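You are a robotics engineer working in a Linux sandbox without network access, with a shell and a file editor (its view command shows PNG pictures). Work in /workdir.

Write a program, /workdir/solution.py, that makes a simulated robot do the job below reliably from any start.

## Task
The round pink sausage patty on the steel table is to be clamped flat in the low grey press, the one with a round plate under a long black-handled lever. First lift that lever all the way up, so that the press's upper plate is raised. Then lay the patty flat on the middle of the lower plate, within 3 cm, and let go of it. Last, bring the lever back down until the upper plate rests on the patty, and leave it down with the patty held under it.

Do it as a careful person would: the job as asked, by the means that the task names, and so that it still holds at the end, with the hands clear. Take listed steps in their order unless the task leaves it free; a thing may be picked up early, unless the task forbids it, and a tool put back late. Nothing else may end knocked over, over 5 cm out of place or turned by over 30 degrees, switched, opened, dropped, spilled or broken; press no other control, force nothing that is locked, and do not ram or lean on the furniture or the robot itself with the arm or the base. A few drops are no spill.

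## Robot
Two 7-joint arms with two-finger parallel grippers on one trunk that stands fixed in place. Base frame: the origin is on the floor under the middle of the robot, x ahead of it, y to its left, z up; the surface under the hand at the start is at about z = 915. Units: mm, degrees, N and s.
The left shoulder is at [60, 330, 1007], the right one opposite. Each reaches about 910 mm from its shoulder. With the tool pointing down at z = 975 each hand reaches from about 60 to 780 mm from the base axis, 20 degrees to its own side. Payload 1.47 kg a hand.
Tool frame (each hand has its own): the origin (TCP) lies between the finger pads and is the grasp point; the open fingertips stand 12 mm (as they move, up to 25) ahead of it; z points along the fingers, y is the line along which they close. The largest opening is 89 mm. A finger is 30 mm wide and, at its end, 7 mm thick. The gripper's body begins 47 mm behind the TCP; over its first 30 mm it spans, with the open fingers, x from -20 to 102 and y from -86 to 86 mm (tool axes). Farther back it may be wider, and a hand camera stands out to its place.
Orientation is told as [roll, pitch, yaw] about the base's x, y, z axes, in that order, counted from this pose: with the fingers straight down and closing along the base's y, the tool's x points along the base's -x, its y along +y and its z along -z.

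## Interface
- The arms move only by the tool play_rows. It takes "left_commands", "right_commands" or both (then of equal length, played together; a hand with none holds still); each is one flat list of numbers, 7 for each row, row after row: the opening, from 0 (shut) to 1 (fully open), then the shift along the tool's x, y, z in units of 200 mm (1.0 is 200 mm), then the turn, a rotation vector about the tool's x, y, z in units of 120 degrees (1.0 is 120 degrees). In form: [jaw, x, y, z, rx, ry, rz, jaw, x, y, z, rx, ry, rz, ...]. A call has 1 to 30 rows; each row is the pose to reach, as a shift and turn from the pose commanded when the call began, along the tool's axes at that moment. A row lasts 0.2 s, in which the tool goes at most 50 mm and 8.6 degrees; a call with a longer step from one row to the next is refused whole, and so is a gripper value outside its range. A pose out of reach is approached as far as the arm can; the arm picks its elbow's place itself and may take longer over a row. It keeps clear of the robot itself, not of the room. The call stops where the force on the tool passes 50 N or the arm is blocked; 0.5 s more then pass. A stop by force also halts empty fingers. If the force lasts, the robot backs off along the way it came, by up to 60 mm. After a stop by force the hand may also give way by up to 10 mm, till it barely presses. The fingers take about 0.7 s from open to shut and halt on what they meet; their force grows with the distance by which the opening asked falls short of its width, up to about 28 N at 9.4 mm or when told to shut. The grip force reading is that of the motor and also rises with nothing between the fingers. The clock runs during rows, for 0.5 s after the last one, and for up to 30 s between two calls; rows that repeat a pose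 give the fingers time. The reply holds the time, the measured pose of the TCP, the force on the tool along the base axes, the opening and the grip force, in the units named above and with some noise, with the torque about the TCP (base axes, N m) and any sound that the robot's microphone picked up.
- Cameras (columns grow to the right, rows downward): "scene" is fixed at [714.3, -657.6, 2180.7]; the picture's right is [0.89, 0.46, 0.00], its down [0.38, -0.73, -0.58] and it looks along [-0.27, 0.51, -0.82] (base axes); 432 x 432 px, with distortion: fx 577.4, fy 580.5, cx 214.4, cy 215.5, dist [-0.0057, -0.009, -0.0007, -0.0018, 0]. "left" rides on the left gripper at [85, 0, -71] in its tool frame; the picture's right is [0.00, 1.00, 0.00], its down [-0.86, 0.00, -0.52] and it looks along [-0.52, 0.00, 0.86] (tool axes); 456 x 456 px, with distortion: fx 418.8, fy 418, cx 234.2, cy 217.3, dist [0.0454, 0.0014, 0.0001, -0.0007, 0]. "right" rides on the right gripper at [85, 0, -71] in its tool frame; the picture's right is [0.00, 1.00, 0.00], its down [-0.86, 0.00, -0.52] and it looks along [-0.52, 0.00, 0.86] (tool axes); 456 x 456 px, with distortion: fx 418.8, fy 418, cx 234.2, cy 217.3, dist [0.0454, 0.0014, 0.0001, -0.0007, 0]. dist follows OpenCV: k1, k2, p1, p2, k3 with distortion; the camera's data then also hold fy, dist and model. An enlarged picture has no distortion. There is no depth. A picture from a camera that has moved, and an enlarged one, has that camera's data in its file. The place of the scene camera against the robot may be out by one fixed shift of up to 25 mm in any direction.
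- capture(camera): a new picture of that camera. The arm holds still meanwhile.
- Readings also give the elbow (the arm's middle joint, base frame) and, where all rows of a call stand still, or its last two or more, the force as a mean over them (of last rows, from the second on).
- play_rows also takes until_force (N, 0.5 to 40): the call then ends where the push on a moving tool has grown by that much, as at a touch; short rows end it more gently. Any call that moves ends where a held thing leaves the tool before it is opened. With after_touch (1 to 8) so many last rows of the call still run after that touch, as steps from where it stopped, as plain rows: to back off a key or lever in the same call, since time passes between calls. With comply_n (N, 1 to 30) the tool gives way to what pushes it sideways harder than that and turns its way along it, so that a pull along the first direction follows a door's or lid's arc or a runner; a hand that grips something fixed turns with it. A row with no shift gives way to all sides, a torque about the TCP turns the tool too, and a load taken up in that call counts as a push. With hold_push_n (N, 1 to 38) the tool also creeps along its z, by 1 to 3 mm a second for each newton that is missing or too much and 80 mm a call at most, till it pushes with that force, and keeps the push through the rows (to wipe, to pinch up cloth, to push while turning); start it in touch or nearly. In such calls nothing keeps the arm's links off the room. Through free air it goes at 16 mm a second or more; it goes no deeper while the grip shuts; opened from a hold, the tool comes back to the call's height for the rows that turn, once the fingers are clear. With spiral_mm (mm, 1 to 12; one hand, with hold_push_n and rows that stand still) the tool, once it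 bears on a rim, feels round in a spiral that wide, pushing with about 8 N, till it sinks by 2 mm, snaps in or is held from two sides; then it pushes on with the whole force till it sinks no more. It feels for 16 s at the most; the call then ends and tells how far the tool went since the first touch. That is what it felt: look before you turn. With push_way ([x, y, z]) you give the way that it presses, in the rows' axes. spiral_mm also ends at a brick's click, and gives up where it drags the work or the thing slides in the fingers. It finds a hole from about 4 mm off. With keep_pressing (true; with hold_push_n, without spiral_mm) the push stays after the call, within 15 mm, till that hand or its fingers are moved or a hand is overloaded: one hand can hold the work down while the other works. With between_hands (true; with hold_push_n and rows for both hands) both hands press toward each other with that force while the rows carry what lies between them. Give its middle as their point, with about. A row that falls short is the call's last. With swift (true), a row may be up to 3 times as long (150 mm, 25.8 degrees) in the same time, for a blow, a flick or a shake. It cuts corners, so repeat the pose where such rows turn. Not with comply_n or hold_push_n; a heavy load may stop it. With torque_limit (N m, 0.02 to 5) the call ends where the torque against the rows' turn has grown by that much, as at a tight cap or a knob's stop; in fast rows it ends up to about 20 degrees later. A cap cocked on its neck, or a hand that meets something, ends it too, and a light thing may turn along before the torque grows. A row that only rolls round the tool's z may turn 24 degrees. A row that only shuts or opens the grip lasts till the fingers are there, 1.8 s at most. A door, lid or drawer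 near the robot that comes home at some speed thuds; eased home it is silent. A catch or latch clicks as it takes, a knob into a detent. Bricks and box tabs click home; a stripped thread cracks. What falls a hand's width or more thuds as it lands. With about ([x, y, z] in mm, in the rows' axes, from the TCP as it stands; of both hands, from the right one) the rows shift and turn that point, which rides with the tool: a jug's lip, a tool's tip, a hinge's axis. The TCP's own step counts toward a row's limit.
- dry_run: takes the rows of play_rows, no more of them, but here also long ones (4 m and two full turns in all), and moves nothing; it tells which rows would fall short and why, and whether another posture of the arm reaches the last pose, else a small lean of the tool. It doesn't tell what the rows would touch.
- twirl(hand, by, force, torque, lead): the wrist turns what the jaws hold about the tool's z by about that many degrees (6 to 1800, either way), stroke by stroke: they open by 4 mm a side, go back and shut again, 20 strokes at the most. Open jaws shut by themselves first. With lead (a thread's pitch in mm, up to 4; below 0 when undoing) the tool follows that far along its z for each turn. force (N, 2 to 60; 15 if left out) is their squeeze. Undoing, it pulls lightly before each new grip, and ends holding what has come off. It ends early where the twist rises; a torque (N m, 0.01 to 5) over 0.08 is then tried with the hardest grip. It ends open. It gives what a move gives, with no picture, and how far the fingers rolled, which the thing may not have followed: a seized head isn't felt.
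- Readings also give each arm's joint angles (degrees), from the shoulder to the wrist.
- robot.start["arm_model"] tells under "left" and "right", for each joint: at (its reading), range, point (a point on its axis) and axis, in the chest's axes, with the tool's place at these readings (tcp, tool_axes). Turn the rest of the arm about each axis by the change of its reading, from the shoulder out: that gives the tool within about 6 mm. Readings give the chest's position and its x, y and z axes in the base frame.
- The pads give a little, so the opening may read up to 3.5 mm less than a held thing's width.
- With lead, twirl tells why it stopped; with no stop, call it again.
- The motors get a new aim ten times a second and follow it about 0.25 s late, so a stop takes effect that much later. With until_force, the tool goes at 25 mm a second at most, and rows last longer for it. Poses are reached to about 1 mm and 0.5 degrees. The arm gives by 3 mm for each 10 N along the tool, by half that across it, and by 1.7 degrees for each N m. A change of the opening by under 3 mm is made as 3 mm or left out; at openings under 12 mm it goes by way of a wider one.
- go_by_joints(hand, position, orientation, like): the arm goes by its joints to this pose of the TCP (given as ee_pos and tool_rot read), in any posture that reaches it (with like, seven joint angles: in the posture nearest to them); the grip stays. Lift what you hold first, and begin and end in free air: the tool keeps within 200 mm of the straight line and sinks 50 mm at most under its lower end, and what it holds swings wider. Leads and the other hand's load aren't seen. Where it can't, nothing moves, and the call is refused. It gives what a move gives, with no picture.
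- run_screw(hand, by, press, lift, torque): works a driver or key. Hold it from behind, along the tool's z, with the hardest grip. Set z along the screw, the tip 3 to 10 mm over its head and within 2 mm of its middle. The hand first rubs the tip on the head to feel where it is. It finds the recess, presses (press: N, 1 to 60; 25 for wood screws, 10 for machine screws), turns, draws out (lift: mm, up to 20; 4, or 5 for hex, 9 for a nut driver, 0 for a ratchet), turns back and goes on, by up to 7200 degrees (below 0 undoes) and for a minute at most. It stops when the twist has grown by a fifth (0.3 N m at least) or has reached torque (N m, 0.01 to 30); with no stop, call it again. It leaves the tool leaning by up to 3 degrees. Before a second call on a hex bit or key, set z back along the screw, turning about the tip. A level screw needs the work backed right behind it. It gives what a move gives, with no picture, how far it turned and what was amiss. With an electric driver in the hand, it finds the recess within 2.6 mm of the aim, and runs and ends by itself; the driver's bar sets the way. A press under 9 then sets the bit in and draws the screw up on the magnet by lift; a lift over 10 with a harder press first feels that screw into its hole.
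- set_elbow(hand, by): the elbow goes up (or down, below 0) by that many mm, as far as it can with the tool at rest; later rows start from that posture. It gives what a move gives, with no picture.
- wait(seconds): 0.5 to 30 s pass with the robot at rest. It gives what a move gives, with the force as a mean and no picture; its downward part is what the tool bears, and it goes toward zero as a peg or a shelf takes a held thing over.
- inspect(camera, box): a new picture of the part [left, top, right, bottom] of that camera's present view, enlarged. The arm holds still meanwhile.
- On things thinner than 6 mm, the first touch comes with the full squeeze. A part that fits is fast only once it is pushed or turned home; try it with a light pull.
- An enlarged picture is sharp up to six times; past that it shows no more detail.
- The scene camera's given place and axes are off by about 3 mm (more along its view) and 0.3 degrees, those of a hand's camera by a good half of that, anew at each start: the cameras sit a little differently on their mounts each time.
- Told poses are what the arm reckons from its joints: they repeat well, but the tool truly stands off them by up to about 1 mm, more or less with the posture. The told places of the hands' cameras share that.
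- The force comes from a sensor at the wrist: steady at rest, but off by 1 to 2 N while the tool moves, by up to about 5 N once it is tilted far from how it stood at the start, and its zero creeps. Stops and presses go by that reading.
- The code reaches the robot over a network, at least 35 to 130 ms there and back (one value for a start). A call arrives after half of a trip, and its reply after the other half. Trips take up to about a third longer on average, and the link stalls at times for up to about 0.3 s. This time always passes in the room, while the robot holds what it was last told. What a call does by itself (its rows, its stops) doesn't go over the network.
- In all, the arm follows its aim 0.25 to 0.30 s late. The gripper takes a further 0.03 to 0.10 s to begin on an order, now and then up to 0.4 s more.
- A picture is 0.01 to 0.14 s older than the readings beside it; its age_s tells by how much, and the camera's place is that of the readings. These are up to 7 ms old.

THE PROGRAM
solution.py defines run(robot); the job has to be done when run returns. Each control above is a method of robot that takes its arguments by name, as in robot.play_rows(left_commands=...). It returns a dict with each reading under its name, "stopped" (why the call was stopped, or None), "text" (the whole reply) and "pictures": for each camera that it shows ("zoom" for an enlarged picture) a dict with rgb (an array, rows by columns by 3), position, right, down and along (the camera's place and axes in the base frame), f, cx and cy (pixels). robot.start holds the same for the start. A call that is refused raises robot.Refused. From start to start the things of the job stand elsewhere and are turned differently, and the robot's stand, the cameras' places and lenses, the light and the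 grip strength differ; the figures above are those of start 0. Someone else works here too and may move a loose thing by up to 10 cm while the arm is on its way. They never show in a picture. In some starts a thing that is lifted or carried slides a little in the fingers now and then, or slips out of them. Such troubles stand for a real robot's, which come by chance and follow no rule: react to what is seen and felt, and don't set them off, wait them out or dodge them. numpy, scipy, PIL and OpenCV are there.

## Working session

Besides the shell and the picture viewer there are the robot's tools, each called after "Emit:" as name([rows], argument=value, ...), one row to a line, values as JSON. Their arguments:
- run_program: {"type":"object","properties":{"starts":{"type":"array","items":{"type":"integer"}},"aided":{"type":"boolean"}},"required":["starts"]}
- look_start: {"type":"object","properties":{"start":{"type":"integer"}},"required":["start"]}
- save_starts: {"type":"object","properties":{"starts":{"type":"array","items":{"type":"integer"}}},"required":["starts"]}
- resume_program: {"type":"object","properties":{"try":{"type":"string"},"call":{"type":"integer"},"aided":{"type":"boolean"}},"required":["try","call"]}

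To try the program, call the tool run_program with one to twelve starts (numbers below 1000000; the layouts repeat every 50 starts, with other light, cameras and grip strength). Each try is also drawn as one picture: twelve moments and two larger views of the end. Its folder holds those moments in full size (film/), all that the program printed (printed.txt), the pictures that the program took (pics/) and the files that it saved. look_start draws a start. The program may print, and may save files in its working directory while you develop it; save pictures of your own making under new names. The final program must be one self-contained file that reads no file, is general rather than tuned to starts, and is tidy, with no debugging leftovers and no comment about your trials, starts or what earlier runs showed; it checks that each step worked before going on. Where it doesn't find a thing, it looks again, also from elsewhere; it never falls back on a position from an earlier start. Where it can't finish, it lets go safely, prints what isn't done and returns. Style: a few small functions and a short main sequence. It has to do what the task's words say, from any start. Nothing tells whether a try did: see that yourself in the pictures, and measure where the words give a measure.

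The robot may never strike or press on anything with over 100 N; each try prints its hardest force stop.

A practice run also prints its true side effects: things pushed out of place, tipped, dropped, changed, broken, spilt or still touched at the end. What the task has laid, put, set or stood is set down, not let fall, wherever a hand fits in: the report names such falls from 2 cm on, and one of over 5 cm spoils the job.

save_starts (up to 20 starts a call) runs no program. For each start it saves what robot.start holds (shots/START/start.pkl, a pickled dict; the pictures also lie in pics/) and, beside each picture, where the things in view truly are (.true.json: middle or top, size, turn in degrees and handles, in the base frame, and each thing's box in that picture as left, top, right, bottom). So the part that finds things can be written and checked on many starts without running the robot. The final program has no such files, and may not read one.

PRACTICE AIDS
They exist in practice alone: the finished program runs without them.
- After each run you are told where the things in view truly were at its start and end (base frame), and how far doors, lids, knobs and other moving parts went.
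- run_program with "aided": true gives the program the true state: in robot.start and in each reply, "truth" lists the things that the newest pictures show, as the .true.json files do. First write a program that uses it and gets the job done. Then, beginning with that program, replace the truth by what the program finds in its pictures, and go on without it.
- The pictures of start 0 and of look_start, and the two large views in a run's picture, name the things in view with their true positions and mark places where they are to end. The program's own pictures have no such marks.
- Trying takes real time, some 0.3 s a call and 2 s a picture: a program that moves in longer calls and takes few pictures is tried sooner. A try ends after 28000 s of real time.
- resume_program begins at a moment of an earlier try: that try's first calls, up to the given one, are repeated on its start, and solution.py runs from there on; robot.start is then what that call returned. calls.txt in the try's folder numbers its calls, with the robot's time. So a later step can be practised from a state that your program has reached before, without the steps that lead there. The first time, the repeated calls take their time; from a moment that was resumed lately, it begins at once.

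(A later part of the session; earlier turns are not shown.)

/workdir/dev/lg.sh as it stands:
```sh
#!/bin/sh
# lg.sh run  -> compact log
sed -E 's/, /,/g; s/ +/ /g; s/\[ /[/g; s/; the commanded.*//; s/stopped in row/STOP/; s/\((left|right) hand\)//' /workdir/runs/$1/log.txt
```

```bash
cd /workdir && grep -h -o "stopped in row.*" runs/01*/log.txt | sed -E 's/row [0-9]+/row N/' | sort | uniq -c; grep -h -i "commanded" -r runs/*/printed.txt runs/*/calls.txt | head -5; dev/lg.sh 013_start57 | grep -v "^>> search" | grep -E "play|>>" | cut -c1-190 | sed -n 6,140p
```

```text
      2 stopped in row N (left hand): the arm was blocked (forearm on something outside); the commanded pose is now th
     15 stopped in row N (left hand): the arm was blocked (hand on something outside); the commanded pose is now the m
      6 stopped in row N (left hand): the force on the tool changed by as much as was asked; the commanded pose now l
     23 stopped in row N (left hand): the force on the tool changed by as much as was asked; the commanded pose now li
      3 stopped in row N (left hand): the held thing left the tool; the commanded pose is now the measured one
      1 stopped in row N (right hand): the force on the tool changed by as much as was asked; the commanded pose now 
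      3 stopped in row N (right hand): the force on the tool changed by as much as was asked; the commanded pose now l
      1 stopped in row N (right hand): the held thing left the tool; the commanded pose is now the measured one
e59.2 14.9 right [468.7, -15.9, 1249.6] [-0.3, -44.6, 1.2] F [-1.1, 0.4, -1.0] T [0.04, 0.03, -0.15] op 24.0 27.9 q [49.7, -13.3, 0.4, 100.9, -36.0, 64.7, -123.4] stopped in row 4 (right hand): the arm was blocked (hand on something outside); the commanded pose is now the measured one
end 32.0 right [741.0, -11.8, 1297.7] [0.0, -58.1, 1.0] F [9.0, 3.5, 3.4] T [-0.06, -0.27, -0.07] op 23.2 27.7 q [34.0, 30.9, -5.5, 47.5, -28.6, 51.6, -142.9] stopped in row 9 (right hand): the force on the tool changed by as much as was asked; the commanded pose now lies on the row's line, as far along as the tool got
stopped in row 9 (right hand): the force on the tool changed by as much as was asked; the commanded pose now lies on the row's line, as far along as the tool got
#52 play n5 72.0 l [747.9, -21.6, 1284.5] [-73.7, -61.4, 5.3] F [-0.7, -0.3, 0.9] op 56.0 0.4 q [  1  38  29  52  59  48 129] stopped in row 2 (left hand): the force on the tool passed its limit at 50 N (the readings are from after the stop); the commanded pose is now the measured one
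#78 play n9 113.1 l [555.9, -16.3, 953.0] [-0.1, -12.7, 10.1] F [0.1, 0.3, -0.1] op 73.6 3.6 q [  22   21   19   95  -20   58 -121] stopped in row 9 (left hand): the force on the tool changed by as much as was asked; the commanded pose now lies on the row's line, as far along as the tool got
>> find_patty None [0.0s]
#19 play n3 58.8 l [80.6,329.9,1355.2] [0.1,20.0,180.0] F [0.4,-0.3,0.4] op 56.0 0.0 q [0 -55 0 80 0 135 0] 
#34 play n6 84.0 l [860.5,56.9,992.3] [77.1,34.3,-140.8] F [-0.6,0.6,-0.1] op 56.0 0.0 q [50 76 -75 70 154 59 -38] 
#35 play n3 85.6 l [861.1,57.8,990.9] [77.7,34.7,-140.7] F [1.1,2.2,0.0] op 25.6 27.9 q [50 76 -75 70 155 59 -39] 
#36 play n3 87.0 l [860.7,56.5,992.6] [77.1,34.5,-140.8] F [1.9,1.0,-2.4] op 30.4 1.5 q [50 76 -75 69 154 59 -38] 
#37 play n4 88.9 l [859.1,61.3,999.7] [77.7,35.4,-143.3] F [5.6,2.4,-18.8] op 33.2 8.9 q [49 76 -76 70 154 63 -40] 
#38 play n4 90.3 l [852.4,63.2,1034.9] [80.3,39.6,-144.4] F [6.1,6.0,-19.4] op 33.6 9.9 q [49 73 -77 71 154 67 -44] 
#39 play n4 91.7 l [841.2,66.2,1068.9] [83.2,44.6,-147.1] F [4.4,10.8,-19.1] op 34.0 10.4 q [48 69 -77 73 153 73 -49] 
#40 play n4 93.1 l [825.9,68.2,1100.5] [84.1,50.0,-151.1] F [8.3,16.1,-18.2] op 34.8 12.9 q [48 67 -78 74 151 79 -54] 
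#41 play n4 94.5 l [806.0,70.6,1130.1] [85.0,56.0,-154.3] F [11.8,23.0,-16.1] op 35.1 15.0 q [49 65 -81 76 151 85 -58] 
#42 play n4 96.5 l [782.9,74.0,1156.5] [82.7,62.1,-159.3] F [6.0,2.2,-6.3] op 31.5 4.7 q [50 62 -83 80 147 90 -63] STOP 4 : the arm was blocked (hand on something outside)
#43 play n4 97.9 l [758.0,77.0,1177.6] [77.1,68.3,-167.7] F [21.2,10.3,-4.2] op 34.4 11.9 q [53 60 -88 83 146 96 -68] 
#44 play n5 99.5 l [728.1,79.7,1197.4] [67.2,74.1,-179.8] F [22.6,22.0,1.0] op 35.5 15.6 q [56 59 -92 87 143 100 -73] 
#45 play n5 101.2 l [692.0,63.4,1205.5] [41.0,77.9,149.4] F [20.8,20.0,-2.3] op 34.8 14.4 q [60 59 -97 90 140 106 -78] 
#46 play n4 102.7 l [656.8,63.8,1216.4] [1.2,78.0,109.6] F [18.6,17.4,-3.9] op 34.4 12.4 q [68 58 -104 97 136 109 -85] 
#47 play n4 104.1 l [620.9,64.3,1222.5] [-27.0,73.7,81.3] F [18.7,13.0,-4.8] op 34.0 11.4 q [74 61 -112 104 134 112 -91] 
#48 play n4 105.5 l [584.4,65.6,1223.9] [-40.3,66.5,68.9] F [18.9,8.2,-2.4] op 33.6 10.3 q [80 65 -120 111 132 115 -97] 
#49 play n4 106.9 l [565.7,67.3,1222.3] [-45.6,62.9,64.0] F [17.8,3.4,-0.4] op 33.2 8.9 q [83 67 -123 116 131 116 -100] 
#50 play n1 107.7 l [562.6,67.6,1221.6] [-46.7,62.4,63.1] F [17.7,3.7,0.1] op 32.9 8.8 q [84 68 -124 116 131 116 -101] 
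#51 play n1 108.5 l [560.6,67.6,1221.4] [-47.6,62.1,62.4] F [17.6,3.6,0.3] op 32.9 8.3 q [84 68 -124 117 131 116 -101] 
#52 play n1 109.3 l [558.5,67.6,1220.9] [-48.3,61.9,61.7] F [17.3,3.7,0.7] op 32.9 8.3 q [84 68 -124 118 131 116 -102] 
#53 play n1 110.2 l [556.0,67.8,1220.5] [-49.5,61.7,60.8] F [17.1,4.3,-0.1] op 32.9 8.3 q [85 68 -124 119 131 116 -102] 
#54 play n1 111.0 l [553.9,68.0,1220.1] [-50.1,61.4,60.3] F [17.5,4.1,0.7] op 32.9 8.0 q [85 69 -125 119 131 115 -102] 
#55 play n1 111.8 l [551.8,68.0,1219.8] [-51.1,61.3,59.4] F [17.0,3.2,0.5] op 32.9 8.2 q [86 69 -125 120 131 115 -103] 
#56 play n1 112.6 l [548.8,68.1,1219.2] [-51.9,60.9,58.8] F [18.0,3.7,-0.3] op 32.9 8.7 q [86 69 -125 121 131 115 -103] 
#57 play n1 113.4 l [548.3,67.9,1218.9] [-52.6,60.9,58.3] F [22.7,2.6,2.1] op 33.6 10.4 q [87 70 -125 121 131 115 -104] 
#58 play n1 114.2 l [547.8,67.8,1218.5] [-52.8,60.6,58.2] F [29.8,2.2,3.4] op 34.8 13.0 q [87 70 -125 121 131 115 -104] 
#59 play n1 115.0 l [548.5,68.3,1219.5] [-49.5,59.6,61.1] F [15.2,-0.2,2.0] op 32.5 6.8 q [86 70 -126 120 130 116 -103] 
#60 play n1 116.2 l [549.8,70.1,1218.2] [-46.9,60.1,63.7] F [5.0,0.3,2.2] op 30.8 2.0 q [85 69 -126 119 129 116 -102] 
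#61 play n3 117.8 l [549.5,70.2,1217.5] [-46.8,60.1,63.8] F [-0.7,0.6,-0.2] op 56.0 0.1 q [86 69 -126 119 129 116 -102] 
#62 play n6 121.8 l [516.5,142.5,1246.3] [-46.9,60.1,63.8] F [-0.8,0.2,-0.4] op 56.0 0.1 q [81 64 -132 121 122 126 -106] 
>> work_lever True angle 99.8 [35.8s]
>> lever_angle 100.0 [0.0s]
>> note_fruit None [array([731.4,-130.8, 915. ]),array([753.2,-223.8, 915. ])] [0.2s]
>> find_patty [506.6 -342.2 915. ] [0.4s]
>> plan_carry (Plan right score 0.33 room 0.61 choice [91. 96. 87. 53. 33. 40. 97. 80.] q [-28. -48. 29. 162. 57. 26. -46.],[686.4 60.7 930. ]) [10.2s]
>> note_fruit None [array([731.4,-130.8, 915. ]),array([753.2,-223.8, 915. ])] [0.1s]
>> find_patty [507.8 -332.5 915. ] [0.0s]
#79 play n5 155.7 r [482.6,-333.8,966.8] [0.4,42.9,-177.7] F [-0.3,0.4,0.8] op 88.7 0.0 q [-21 -30 30 159 63 9 -51] 
>> find_patty None [0.0s]
#81 play n4 157.3 r [448.1,-335.0,1002.1] [0.5,42.5,-177.2] F [-0.2,0.5,0.3] op 88.7 0.0 q [-25 -47 29 163 54 24 -42] 
>> home_in None [0.3s]
>> find_patty [430.1 -268.1 915. ] [0.0s]
>> plan_carry (Plan right score 0.87 room 1.00 choice [43. 31. 68. 24. 46. 30. 8. 71.] q [-20. -24. 31. 128. 5. 72. -96.],[660.8 -78.4 915. ]) [30.2s]
>> note_fruit None [array([731.4,-130.8, 915. ]),array([753.2,-223.8, 915. ])] [0.1s]
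>> find_patty [431.9 -268.1 915. ] [0.0s]
#88 play n5 195.8 r [430.1,-261.9,971.9] [-0.3,-7.3,-77.0] F [-0.1,-0.1,0.0] op 88.7 0.0 q [-17 -20 29 134 3 64 -94] 
>> find_patty [432.4 -268.1 915. ] [0.0s]
>> home_in Plan right score 0.87 room 1.00 choice [43. 31. 68. 24. 46. 30. 8. 71.] q [-20. -24. 31. 128. 5. 72. -96.] [0.3s]
#90 play n4 197.3 r [431.1,-263.9,954.1] [0.2,-7.4,-76.6] F [0.0,-0.1,0.0] op 88.7 0.0 q [-17 -20 29 137 2 60 -94] 
#91 play n9 199.8 r [431.6,-266.3,936.5] [0.1,-7.4,-77.1] F [-0.2,-0.2,0.0] op 88.7 0.1 q [-17 -18 29 139 2 57 -93] 
>> ease_down True [0.0s]
#92 play n3 201.3 r [431.7,-266.3,937.0] [0.1,-7.3,-77.1] F [0.1,-0.1,1.1] op 74.5 8.1 q [-17 -18 29 139 2 57 -93] 
>> pinch_patty True [0.0s]
#93 play n4 202.8 r [431.6,-266.8,968.6] [0.0,-7.3,-77.1] F [-0.1,-0.3,-0.7] op 73.9 7.6 q [-17 -20 28 135 2 63 -94] 
#94 play n21 207.6 r [658.9,-77.0,965.9] [-0.3,-7.4,-30.3] F [-0.1,-0.4,-0.5] op 73.9 7.6 q [4 38 33 71 -27 74 -112] 
#95 play n16 211.3 r [659.4,-76.8,937.2] [-0.2,-7.5,-30.3] F [-0.9,-0.5,2.4] op 74.5 8.1 q [3 38 33 74 -28 70 -111] 
>> ease_down True [0.0s]
>> carry_patty None [0.0s]
#96 play n3 212.8 r [659.1,-76.9,935.6] [-0.2,-7.5,-30.3] F [-0.2,-0.2,-0.1] op 88.7 0.2 q [3 38 33 75 -28 70 -111] 
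#97 play n6 216.8 r [649.9,-71.2,1019.5] [-0.2,-7.5,-30.3] F [-0.2,-0.4,0.2] op 88.7 0.1 q [6 36 34 64 -26 82 -113] 
>> find_patty [661. -78.5 915. ] [0.0s]
>> plan_carry (Plan right score 0.40 room 0.78 choice [100. 13. 76. 84. 56. 47. 97. 0.] q [70. 3. -43. 126. 92. 5. -93.],[686.4 60.7 930. ]) [9.7s]
>> note_fruit None [array([753.2,-223.8, 915. ]),array([732.2,-126.5, 915. ])] [0.1s]
>> find_patty [659.8 -77.3 915. ] [0.0s]
#108 play n5 243.3 r [634.8,-93.2,961.9] [0.1,52.0,-149.0] F [-0.4,0.3,0.7] op 88.7 0.0 q [63 15 -38 117 103 10 -99] 
>> find_patty [659.8 -77.3 915. ] [0.0s]
>> home_in Plan right score 0.40 room 0.78 choice [100. 13. 76. 84. 56. 47. 97. 0.] q [70. 3. -43. 126. 92. 5. -93.] [0.3s]
#110 play n4 244.8 r [645.5,-85.3,950.2] [0.1,51.9,-148.4] F [-0.4,0.3,0.9] op 88.7 0.1 q [62 19 -37 115 105 12 -100] 
#111 play n9 247.2 r [657.2,-78.9,941.0] [-0.7,52.1,-149.1] F [-0.4,0.3,1.0] op 88.7 0.1 q [60 23 -37 112 107 14 -100] 
>> ease_down True [0.0s]
#112 play n3 248.6 r [657.1,-79.1,941.2] [-0.6,52.2,-149.0] F [-0.9,0.1,3.6] op 74.9 9.7 q [60 23 -37 112 107 13 -100] 
>> pinch_patty True [0.0s]
#113 play n6 250.4 r [657.7,-78.3,981.0] [0.1,51.9,-148.6] F [-0.5,0.2,0.3] op 74.9 9.4 q [61 18 -37 113 91 11 -86] 
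#114 play n16 254.2 r [700.3,56.8,982.6] [0.1,51.8,-82.0] F [0.1,0.4,0.4] op 74.9 9.5 q [28 57 -27 46 75 83 -97] 
#115 play n15 258.0 r [699.8,58.9,956.4] [0.1,51.8,-82.1] F [0.3,0.5,1.5] op 74.9 9.9 q [29 58 -26 49 75 81 -100] STOP 15 : the force on the tool changed by as much as was asked
>> ease_down True [0.0s]
>> carry_patty None [0.0s]
#116 play n3 259.4 r [699.8,58.9,956.4] [0.1,51.8,-82.1] F [-0.1,0.6,0.9] op 88.7 0.0 q [29 58 -26 49 75 81 -100] 
#117 play n6 263.4 r [708.6,-7.0,1009.6] [0.1,51.8,-82.0] F [-0.1,0.4,0.9] op 88.7 0.0 q [22 54 -26 47 72 89 -98] 
>> find_patty [698.7 62.5 930. ] [0.0s]
#131 play n6 295.7 l [538.8,71.0,1249.7] [-85.9,69.9,32.3] F [-1.0,0.6,-0.3] op 56.0 0.1 q [-8 -19 18 125 106 55 -129] 
#132 play n3 297.4 l [539.2,71.5,1250.0] [-85.7,69.8,32.6] F [0.2,0.5,-0.1] op 23.6 27.4 q [-8 -20 18 125 106 55 -129] 
#133 play n3 298.8 l [539.2,71.4,1250.1] [-85.1,70.2,33.2] F [-0.9,0.5,-0.2] op 30.0 0.1 q [-8 -20 18 124 105 55 -128] 
#134 play n4 300.2 l [558.1,65.5,1251.9] [-85.8,73.8,30.7] F [-15.9,-1.5,-3.7] op 32.9 8.1 q [-8 -14 18 120 104 56 -125] 
#135 play n4 301.6 l [596.9,63.2,1256.1] [-82.7,80.0,33.6] F [-16.7,-6.9,-6.0] op 33.6 8.9 q [-8 -6 18 112 102 55 -118] 
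#136 play n4 303.1 l [635.1,60.9,1255.4] [-74.5,86.6,41.2] F [-17.9,-13.6,-5.6] op 34.0 10.9 q [-7 2 18 104 100 54 -112] 
#137 play n4 304.6 l [673.5,60.0,1250.3] [78.8,86.7,-165.7] F [-18.2,-20.2,-4.0] op 34.4 11.0 q [-6 10 18 96 97 53 -105] 
#138 play n4 306.0 l [710.7,65.2,1240.2] [90.8,80.2,-153.2] F [-17.5,-19.8,0.0] op 34.0 11.0 q [-6 17 18 88 96 53 -98] 
#139 play n4 307.4 l [747.3,64.8,1223.0] [90.6,73.4,-152.1] F [-15.9,-20.1,4.2] op 34.0 10.8 q [-4 24 18 81 95 50 -92] 
#140 play n4 308.8 l [781.6,65.7,1200.0] [90.3,66.9,-150.6] F [-14.2,-18.4,6.5] op 34.0 9.9 q [-2 32 17 74 94 48 -86] 
#141 play n4 310.2 l [811.8,63.7,1173.5] [89.2,60.0,-149.9] F [-12.3,-18.0,9.1] op 34.0 10.3 q [0 38 16 66 92 46 -79] 
#142 play n4 311.6 l [838.5,62.5,1142.3] [87.3,53.4,-149.2] F [-9.9,-17.4,10.3] op 33.6 9.6 q [2 45 15 60 91 43 -72] 
#143 play n4 313.0 l [860.4,61.2,1108.5] [85.3,47.5,-148.0] F [-7.3,-17.0,12.2] op 33.6 8.8 q [4 51 14 54 90 40 -65] 
#144 play n4 314.4 l [878.0,59.9,1070.1] [83.3,41.0,-146.6] F [-5.6,-15.6,12.0] op 33.6 9.4 q [6 57 13 49 89 37 -58] 
#145 play n4 315.8 l [889.9,58.6,1031.5] [80.6,35.3,-145.0] F [-2.7,-15.8,13.3] op 33.6 9.0 q [8 61 12 45 88 33 -52] 
#146 play n4 317.2 l [895.0,57.6,999.2] [77.6,30.7,-143.6] F [-2.9,-15.7,13.0] op 33.6 9.1 q [9 64 11 43 87 30 -46] 
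#147 play n1 318.0 l [895.2,57.6,998.5] [77.0,30.4,-144.1] F [-2.5,-17.2,12.4] op 33.6 9.2 q [10 64 10 42 86 30 -44] 
#148 play n1 319.2 l [895.2,57.5,999.6] [77.1,30.3,-144.0] F [-2.6,-0.6,0.2] op 30.4 0.5 q [10 64 11 43 86 30 -44] STOP 1 : the arm was blocked (forearm on something outside)
#149 play n1 320.0 l [894.5,56.6,1000.6] [78.1,31.1,-144.0] F [-0.9,0.1,-1.2] op 30.4 0.1 q [9 64 12 43 87 30 -47] 
#150 play n3 321.4 l [895.1,57.5,1003.9] [78.4,31.4,-143.7] F [-0.8,0.2,0.0] op 56.4 0.1 q [9 64 12 43 87 30 -47] 
#151 play n6 325.4 l [839.4,119.7,1015.8] [78.3,31.1,-143.8] F [-0.6,0.2,-0.3] op 56.4 0.1 q [-3 44 18 74 99 34 -64] 
>> work_lever False angle 5.0 [12.9s]
>> lever_angle 5.5 [0.0s]
#167 play n6 369.2 l [895.6,57.7,1003.6] [80.8,31.2,-140.9] F [-1.4,0.6,0.1] op 56.4 0.0 q [-144 -75 116 50 148 54 -37] 
#168 play n3 370.8 l [895.4,56.9,1003.3] [80.9,31.2,-140.9] F [-0.8,0.6,-0.3] op 23.6 28.4 q [-144 -75 116 50 148 54 -37] 
#169 play n3 372.2 l [895.4,57.0,1003.3] [80.9,31.2,-140.9] F [-0.7,0.5,-0.2] op 30.4 0.0 q [-144 -75 116 50 148 54 -37] 
#170 play n1 373.0 l [895.5,57.4,1001.6] [80.6,30.8,-141.1] F [-0.7,0.2,-0.1] op 30.4 0.1 q [-144 -75 116 50 148 54 -37] 
#171 play n1 374.6 l [895.9,56.3,999.2] [80.4,30.5,-141.3] F [-1.9,-0.4,1.6] op 30.8 1.0 q [-145 -75 116 49 148 53 -36] 
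#172 play n1 375.4 l [896.1,56.4,998.9] [79.9,30.5,-141.7] F [-3.2,-0.3,4.5] op 31.2 2.7 q [-145 -76 116 48 147 54 -36] 
#173 play n1 376.2 l [896.1,56.2,998.7] [79.9,30.0,-141.5] F [-3.1,-0.7,6.6] op 31.5 3.2 q [-145 -75 116 48 147 53 -35] 
#174 play n1 377.0 l [896.0,56.1,998.5] [79.8,30.9,-141.7] F [-0.4,-1.1,3.3] op 30.8 1.7 q [-145 -75 116 49 147 54 -36] 
#175 play n3 378.4 l [895.6,57.2,996.7] [79.8,30.9,-141.2] F [-0.8,0.1,0.0] op 56.0 0.0 q [-144 -75 116 50 147 53 -36] 
#176 play n6 382.6 l [837.4,117.2,1010.0] [79.8,30.9,-141.2] F [-0.4,0.4,0.0] op 56.0 0.0 q [-133 -62 114 81 145 68 -46] 
>> work_lever True angle 5.0 [10.3s]
>> lever_angle 5.0 [0.0s]
>> find_patty None [0.0s]
>> is_clamped True [0.1s]
```

```bash
cd /workdir && grep -h "work_lever" runs/01[23]*/log.txt | sed 's/ \[.*//' | sort | uniq -c; dev/lg.sh 013_start7 | grep -v "^>> search" | cut -c1-190 | sed -n 30,110p
```

```text
      1 >> work_lever False angle 5.0
      1 >> work_lever False angle 6.7
      1 >> work_lever False angle 69.3
      1 >> work_lever False angle 7.7
      1 >> work_lever False angle 8.3
      1 >> work_lever False angle 8.5
      1 >> work_lever False angle 8.9
      1 >> work_lever True angle -0.0
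      4 >> work_lever True angle -0.1
      2 >> work_lever True angle 0.0
      1 >> work_lever True angle 0.4
      1 >> work_lever True angle 100.0
      3 >> work_lever True angle 100.3
      1 >> work_lever True angle 100.4
      1 >> work_lever True angle 100.5
      1 >> work_lever True angle 101.2
      2 >> work_lever True angle 5.0
      3 >> work_lever True angle 99.8
      1 >> work_lever True angle 99.9
#23 go_b dq5 68.6 l [369.7,48.2,1491.6] [62.0,11.3,-151.7] F [0.4,0.1,-0.1] op 56.0 0.0 q [-65 -42 26 78 91 104 34] 
#24 go_b dq6 70.1 l [489.0,29.0,1491.5] [72.9,8.0,-152.4] F [0.1,0.5,-0.3] op 56.0 0.0 q [-91 -44 43 76 115 100 32] 
#25 go_b dq11 71.5 l [608.9,-5.7,1380.3] [76.6,19.1,-156.9] F [-0.2,0.2,-0.2] op 56.0 0.1 q [-98 -47 66 82 122 87 5] 
#26 go_b dq26 73.1 l [724.1,23.5,1218.7] [80.0,27.1,-151.5] F [0.4,0.2,-0.1] op 56.0 0.0 q [-112 -38 103 87 120 66 -30] 
#27 go_b dq2 74.6 l [795.3,117.8,1008.5] [76.8,34.1,-141.3] F [0.2,0.2,-0.8] op 56.0 0.1 q [-119 -71 98 96 153 74 -42] 
#28 play n6 78.8 l [858.5,56.8,992.7] [77.2,34.1,-141.2] F [0.6,0.1,-0.6] op 56.0 0.1 q [-129 -78 102 70 156 60 -37] 
#29 play n3 80.5 l [859.6,57.9,990.4] [77.8,34.5,-141.0] F [2.0,2.7,-0.4] op 25.6 27.6 q [-130 -78 102 70 157 61 -38] 
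#30 play n3 81.9 l [858.6,56.7,992.2] [77.5,34.1,-140.7] F [1.1,1.8,-2.1] op 30.4 1.6 q [-129 -78 102 70 156 60 -37] 
#31 play n4 83.9 l [858.7,58.5,996.9] [77.2,35.7,-144.1] F [8.0,1.2,-22.2] op 33.6 9.7 q [-131 -77 102 70 156 64 -38] 
#32 play n4 86.0 l [854.4,68.1,1000.2] [76.7,39.1,-145.8] F [4.3,2.5,-6.5] op 31.4 3.2 q [-131 -77 101 72 155 67 -42] STOP 4 : the arm was blocked (hand on something outside)
#33 play n4 87.9 l [856.0,70.3,1002.4] [77.0,38.9,-146.2] F [3.7,1.9,-6.3] op 31.4 3.4 q [-132 -76 102 71 155 68 -42] STOP 4 : the arm was blocked (hand on something outside)
#34 play n2 89.0 l [858.4,64.0,1000.6] [77.7,35.1,-140.9] F [1.8,8.0,-5.1] op 31.7 4.5 q [-129 -76 103 71 155 61 -38] 
#35 play n1 89.8 l [859.0,59.8,998.4] [77.8,34.9,-141.4] F [2.9,10.2,-6.1] op 32.0 5.1 q [-130 -76 103 70 155 61 -38] 
#36 play n1 90.7 l [859.0,59.2,998.1] [77.4,35.2,-141.8] F [2.9,12.2,-7.8] op 32.3 6.6 q [-130 -76 103 70 155 61 -38] 
#37 play n1 91.5 l [859.0,59.0,998.2] [78.0,34.9,-141.4] F [4.1,13.6,-8.5] op 32.6 7.6 q [-130 -76 103 70 155 61 -38] 
#38 play n1 92.3 l [858.9,58.8,998.4] [77.8,34.9,-141.5] F [5.8,15.0,-9.4] op 33.3 8.6 q [-130 -76 103 70 155 61 -38] 
#39 play n1 93.2 l [859.0,58.4,998.7] [77.6,34.9,-141.6] F [7.5,16.2,-10.2] op 33.6 9.9 q [-130 -76 103 70 155 61 -38] 
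#40 play n1 94.1 l [858.7,57.9,998.5] [77.3,34.8,-142.0] F [8.6,17.1,-11.7] op 33.6 10.4 q [-130 -76 103 70 155 61 -38] 
#41 play n1 94.9 l [858.6,58.0,998.3] [78.1,35.2,-141.6] F [11.2,17.6,-12.6] op 33.9 11.4 q [-130 -76 103 70 156 62 -39] 
#42 play n3 96.4 l [856.3,48.8,1006.7] [78.4,35.7,-142.3] F [8.4,11.7,-5.1] op 58.2 6.5 q [-129 -76 103 70 155 62 -39] 
#43 play n6 97.8 l [849.6,49.3,1003.2] [78.8,35.5,-143.1] F [0.0,2.3,-6.7] op 57.3 2.9 q [-129 -76 103 72 156 64 -40] STOP 2 : the force on the tool changed by as much as was asked
#44 play n6 99.2 l [844.1,57.2,1005.7] [78.9,35.8,-143.0] F [1.4,3.7,-4.0] op 57.3 2.6 q [-128 -75 103 75 155 65 -41] STOP 2 : the force on the tool changed by as much as was asked
#45 play n5 100.5 l [841.3,60.9,1006.8] [79.1,36.1,-142.8] F [1.3,3.2,-3.9] op 57.0 2.6 q [-127 -74 103 77 155 66 -42] STOP 2 : the force on the tool changed by as much as was asked
#46 go_b dq32 102.8 l [835.9,60.5,1006.9] [74.9,40.4,-146.0] F [6.9,3.1,-8.4] op 57.6 4.6 q [-125 -74 101 78 153 66 -44] stopped : the force on the tool passed its limit at 73 N (the reading
#47 go_b dq20 105.4 l [831.1,57.8,1015.7] [72.6,41.3,-148.3] F [1.1,2.2,-2.8] op 73.6 4.5 q [-125 -71 102 78 148 66 -45] stopped : the force on the tool passed its limit at 58 N (the reading
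#48 go_b dq33 106.5 l [828.6,56.3,1015.2] [68.1,42.7,-150.7] F [4.6,2.4,-6.3] op 73.3 2.9 q [-124 -70 102 78 143 64 -45] stopped : the force on the tool passed its limit at 78 N (the reading
#49 go_b dq5 109.9 l [774.6,99.6,1119.7] [46.5,50.8,-168.2] F [0.0,0.3,-0.5] op 72.0 0.0 q [-115 -61 88 87 122 70 -45] 
#50 go_b dq12 111.2 l [688.8,171.7,1216.9] [30.5,51.3,-175.5] F [0.2,0.3,-0.1] op 72.0 0.0 q [-101 -50 70 97 98 73 -42] 
#51 go_b dq23 113.6 l [562.9,111.4,1267.5] [32.4,37.3,179.0] F [0.5,0.2,-0.2] op 72.0 0.0 q [-63 -29 55 98 64 72 -23] 
#52 go_b dq5 115.0 l [460.8,134.3,1266.1] [32.5,18.3,176.6] F [0.6,0.0,-0.7] op 72.0 0.0 q [-60 -32 42 96 59 100 -15] 
#53 go_b dq4 116.3 l [397.7,192.7,1221.3] [26.7,-5.0,176.2] F [0.3,0.2,0.0] op 72.0 0.0 q [-41 -20 31 94 38 112 -3] 
#54 go_b dq2 117.5 l [252.1,220.8,1305.4] [4.4,5.8,175.1] F [0.1,0.2,-0.2] op 72.0 0.1 q [-20 -38 16 87 19 123 -1] 
#55 go_b dq0 118.8 l [79.5,330.4,1355.9] [0.3,20.1,-179.8] F [0.5,0.4,-0.5] op 72.0 0.1 q [0 -55 0 80 0 135 0] 
>> work_lever False angle 6.7 [36.2s]
#56 capture {'camera': 'scene'}
>> lever_angle 6.5 [0.0s]
#57 go_b dq1 151.1 l [287.9,192.8,1316.3] [16.2,21.6,-178.0] F [0.3,0.5,-0.5] op 72.0 0.0 q [-18 -47 13 100 28 104 3] 
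#58 go_b dq1 152.7 l [478.4,202.8,1233.5] [45.3,14.7,-148.2] F [0.0,0.4,-0.7] op 72.0 0.0 q [-40 -39 26 119 58 74 5] 
#59 go_b dq5 155.0 l [484.5,197.7,1252.9] [36.4,32.3,-177.1] F [0.2,0.2,-0.6] op 72.0 0.1 q [-53 -37 32 111 64 86 -28] 
#60 go_b dq5 156.5 l [492.4,194.9,1267.2] [17.5,45.2,143.8] F [0.0,0.2,-0.7] op 72.0 0.1 q [-71 -36 40 103 71 100 -63] 
#61 go_b dq20 158.1 l [592.2,88.9,1245.5] [27.6,53.7,155.5] F [0.3,0.4,-0.9] op 72.0 0.1 q [-75 -30 65 100 82 74 -58] 
#62 go_b dq3 159.8 l [699.0,51.5,1157.5] [55.5,52.7,-173.3] F [0.6,0.0,-0.1] op 72.0 0.0 q [-104 -57 81 98 125 82 -52] 
#63 go_b dq2 161.3 l [793.8,118.0,1013.5] [78.3,35.7,-140.5] F [0.3,0.3,-0.5] op 72.0 0.1 q [-119 -69 99 97 153 74 -45] 
#64 play n6 165.6 l [857.8,56.2,1000.0] [78.4,35.0,-140.5] F [0.2,0.2,-0.6] op 56.0 0.0 q [-129 -76 103 71 156 60 -39] 
#65 play n3 167.2 l [858.7,58.3,996.8] [79.0,35.4,-140.4] F [2.4,1.8,-0.6] op 25.6 27.7 q [-129 -76 103 71 157 61 -40] 
#66 play n3 168.7 l [858.4,57.0,999.1] [78.7,35.1,-140.1] F [2.2,2.3,-3.5] op 30.7 2.1 q [-129 -76 103 71 156 60 -39] 
#67 play n4 170.7 l [856.7,59.1,1002.8] [77.8,36.3,-143.9] F [8.7,1.6,-22.5] op 33.3 10.2 q [-131 -76 103 70 155 64 -40] 
#68 play n4 172.6 l [852.7,68.5,1005.5] [78.1,40.5,-144.8] F [4.6,2.5,-3.7] op 30.4 2.8 q [-130 -76 102 73 156 67 -45] STOP 4 : the arm was blocked (hand on something outside)
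#69 play n5 175.3 l [853.1,68.4,1006.3] [77.8,39.9,-145.8] F [3.5,2.7,-3.7] op 31.4 2.7 q [-131 -75 103 72 155 67 -44] STOP 5 : the arm was blocked (hand on something outside)
#70 play n2 176.4 l [856.7,60.6,1004.5] [78.7,35.9,-140.4] F [2.1,5.9,-4.1] op 31.7 3.5 q [-129 -75 104 72 155 61 -40] 
#71 play n1 177.2 l [858.2,58.7,1003.7] [79.1,35.8,-140.4] F [1.4,7.7,-4.5] op 31.7 3.6 q [-129 -75 104 71 156 61 -40] 
#72 play n1 178.1 l [858.3,57.9,1003.2] [78.4,36.0,-141.4] F [2.5,8.0,-4.6] op 32.0 3.9 q [-130 -75 104 70 155 61 -40] 
#73 play n1 178.9 l [858.2,57.8,1003.4] [78.5,36.0,-141.2] F [6.5,8.1,-5.4] op 32.0 4.5 q [-130 -75 104 71 155 61 -40] 
#74 play n1 179.8 l [858.2,57.8,1003.6] [78.9,35.9,-140.7] F [8.2,9.6,-6.0] op 32.3 5.3 q [-130 -75 104 71 156 61 -40] 
#75 play n1 180.6 l [858.0,57.9,1004.0] [79.0,36.0,-140.7] F [10.6,9.7,-7.3] op 32.6 6.7 q [-129 -75 104 71 156 61 -40] 
#76 play n1 181.5 l [858.0,57.8,1004.1] [78.9,36.0,-140.6] F [13.9,10.0,-7.2] op 32.6 7.4 q [-129 -75 104 71 156 61 -40] 
#77 play n1 182.3 l [858.0,57.9,1004.1] [78.8,35.9,-140.8] F [12.3,10.9,-7.3] op 33.3 7.9 q [-130 -75 104 71 155 61 -40] 
#78 play n3 185.0 l [858.4,58.4,1003.2] [78.7,35.9,-140.9] F [0.3,0.2,-0.7] op 55.7 0.0 q [-130 -75 104 71 155 61 -40] 
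#79 play n6 187.5 l [827.6,71.0,1012.2] [79.5,36.1,-141.4] F [0.6,2.4,-2.2] op 56.0 2.0 q [-124 -71 103 83 154 67 -44] STOP 4 : the force on the tool changed by as much as was asked
#80 play n4 190.4 l [798.0,114.2,1015.3] [78.9,35.9,-140.9] F [0.3,0.1,-0.8] op 55.7 0.2 q [-120 -68 101 95 152 74 -46] 
#81 go_b dq3 193.1 l [696.7,62.2,1186.6] [53.4,48.8,-172.0] F [0.2,-0.2,-0.7] op 55.7 0.1 q [-104 -52 80 95 117 80 -45] 
#82 go_b dq4 194.8 l [584.4,152.0,1287.0] [29.5,45.7,171.1] F [0.5,0.2,-0.7] op 55.7 0.0 q [-86 -39 56 95 83 87 -41] 
#83 go_b dq1 197.0 l [476.3,327.8,1293.2] [21.2,31.4,175.9] F [0.4,0.5,-0.5] op 55.7 0.0 q [-75 -30 33 94 55 101 -39] 
#84 go_b dq2 199.1 l [382.6,304.4,1394.9] [17.3,43.3,-169.2] F [0.1,0.0,-0.6] op 55.7 0.2 q [-51 -44 13 95 44 93 -19] 
#85 go_b dq1 200.7 l [236.3,351.8,1488.1] [49.2,53.7,-134.1] F [0.4,0.2,-0.8] op 55.7 0.0 q [-24 -57 -8 96 31 83 1] 
#86 go_b dq1 202.0 l [177.6,311.8,1408.2] [15.4,39.3,-168.8] F [-0.1,0.2,-1.0] op 55.7 0.0 q [-12 -56 -4 88 16 109 1] 
#87 go_b dq0 203.4 l [81.2,329.8,1355.3] [0.2,20.3,179.9] F [0.3,0.1,-0.7] op 55.7 0.1 q [0 -55 0 80 0 135 0] 
>> work_lever False angle 7.7 [34.0s]
#88 capture {'camera': 'scene'}
>> lever_angle 6.5 [0.0s]
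#89 go_b dq3 235.8 l [203.6,171.5,1403.5] [9.4,23.7,165.4] F [0.3,-0.1,-0.8] op 55.7 0.1 q [-22 -39 12 70 33 126 -3] 
#90 go_b dq4 237.4 l [321.0,110.9,1477.1] [30.2,36.2,159.3] F [0.2,-0.3,-0.9] op 55.7 0.1 q [-45 -23 23 59 65 117 -9] 
#91 go_b dq2 238.8 l [377.9,64.1,1497.9] [22.9,46.6,155.4] F [0.5,0.7,-1.1] op 55.7 0.2 q [-74 -28 37 54 81 112 -15] 
#92 go_b dq5 240.2 l [478.6,47.2,1486.3] [16.3,51.9,151.2] F [-0.1,0.5,-0.8] op 55.7 0.0 q [-101 -32 53 48 93 105 -21] 
#93 go_b dq13 241.6 l [648.8,-34.0,1327.0] [59.2,52.9,178.0] F [0.6,0.2,-0.9] op 55.7 0.1 q [-108 -42 85 72 113 83 -37] 
#94 go_b dq2 243.4 l [793.4,118.4,1017.6] [79.3,36.1,-140.1] F [0.5,0.6,-0.8] op 55.7 0.1 q [-119 -69 99 97 154 75 -46] 
#95 play n6 248.5 l [857.5,56.4,1005.2] [79.3,36.2,-140.2] F [-0.1,0.2,-0.6] op 55.7 0.0 q [-129 -76 103 71 156 60 -40] 
#96 play n3 250.1 l [859.1,60.7,1001.1] [78.3,36.1,-140.6] F [3.1,3.8,-0.6] op 24.0 27.6 q [-129 -76 103 71 156 60 -40] 
#97 play n3 252.0 l [859.1,60.7,1001.1] [78.2,36.1,-140.6] F [0.3,0.2,-0.5] op 29.4 0.0 q [-129 -76 103 71 156 60 -40] 
#98 play n4 254.0 l [856.5,61.0,1005.6] [79.0,37.0,-142.5] F [11.4,4.3,-23.1] op 33.6 11.4 q [-130 -76 103 71 156 64 -41] 
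#99 play n4 256.0 l [852.1,68.2,1006.2] [78.1,41.1,-144.8] F [3.1,1.6,-2.4] op 30.4 1.9 q [-130 -76 102 73 156 67 -46] STOP 4 : the arm was blocked (hand on something outside)
```

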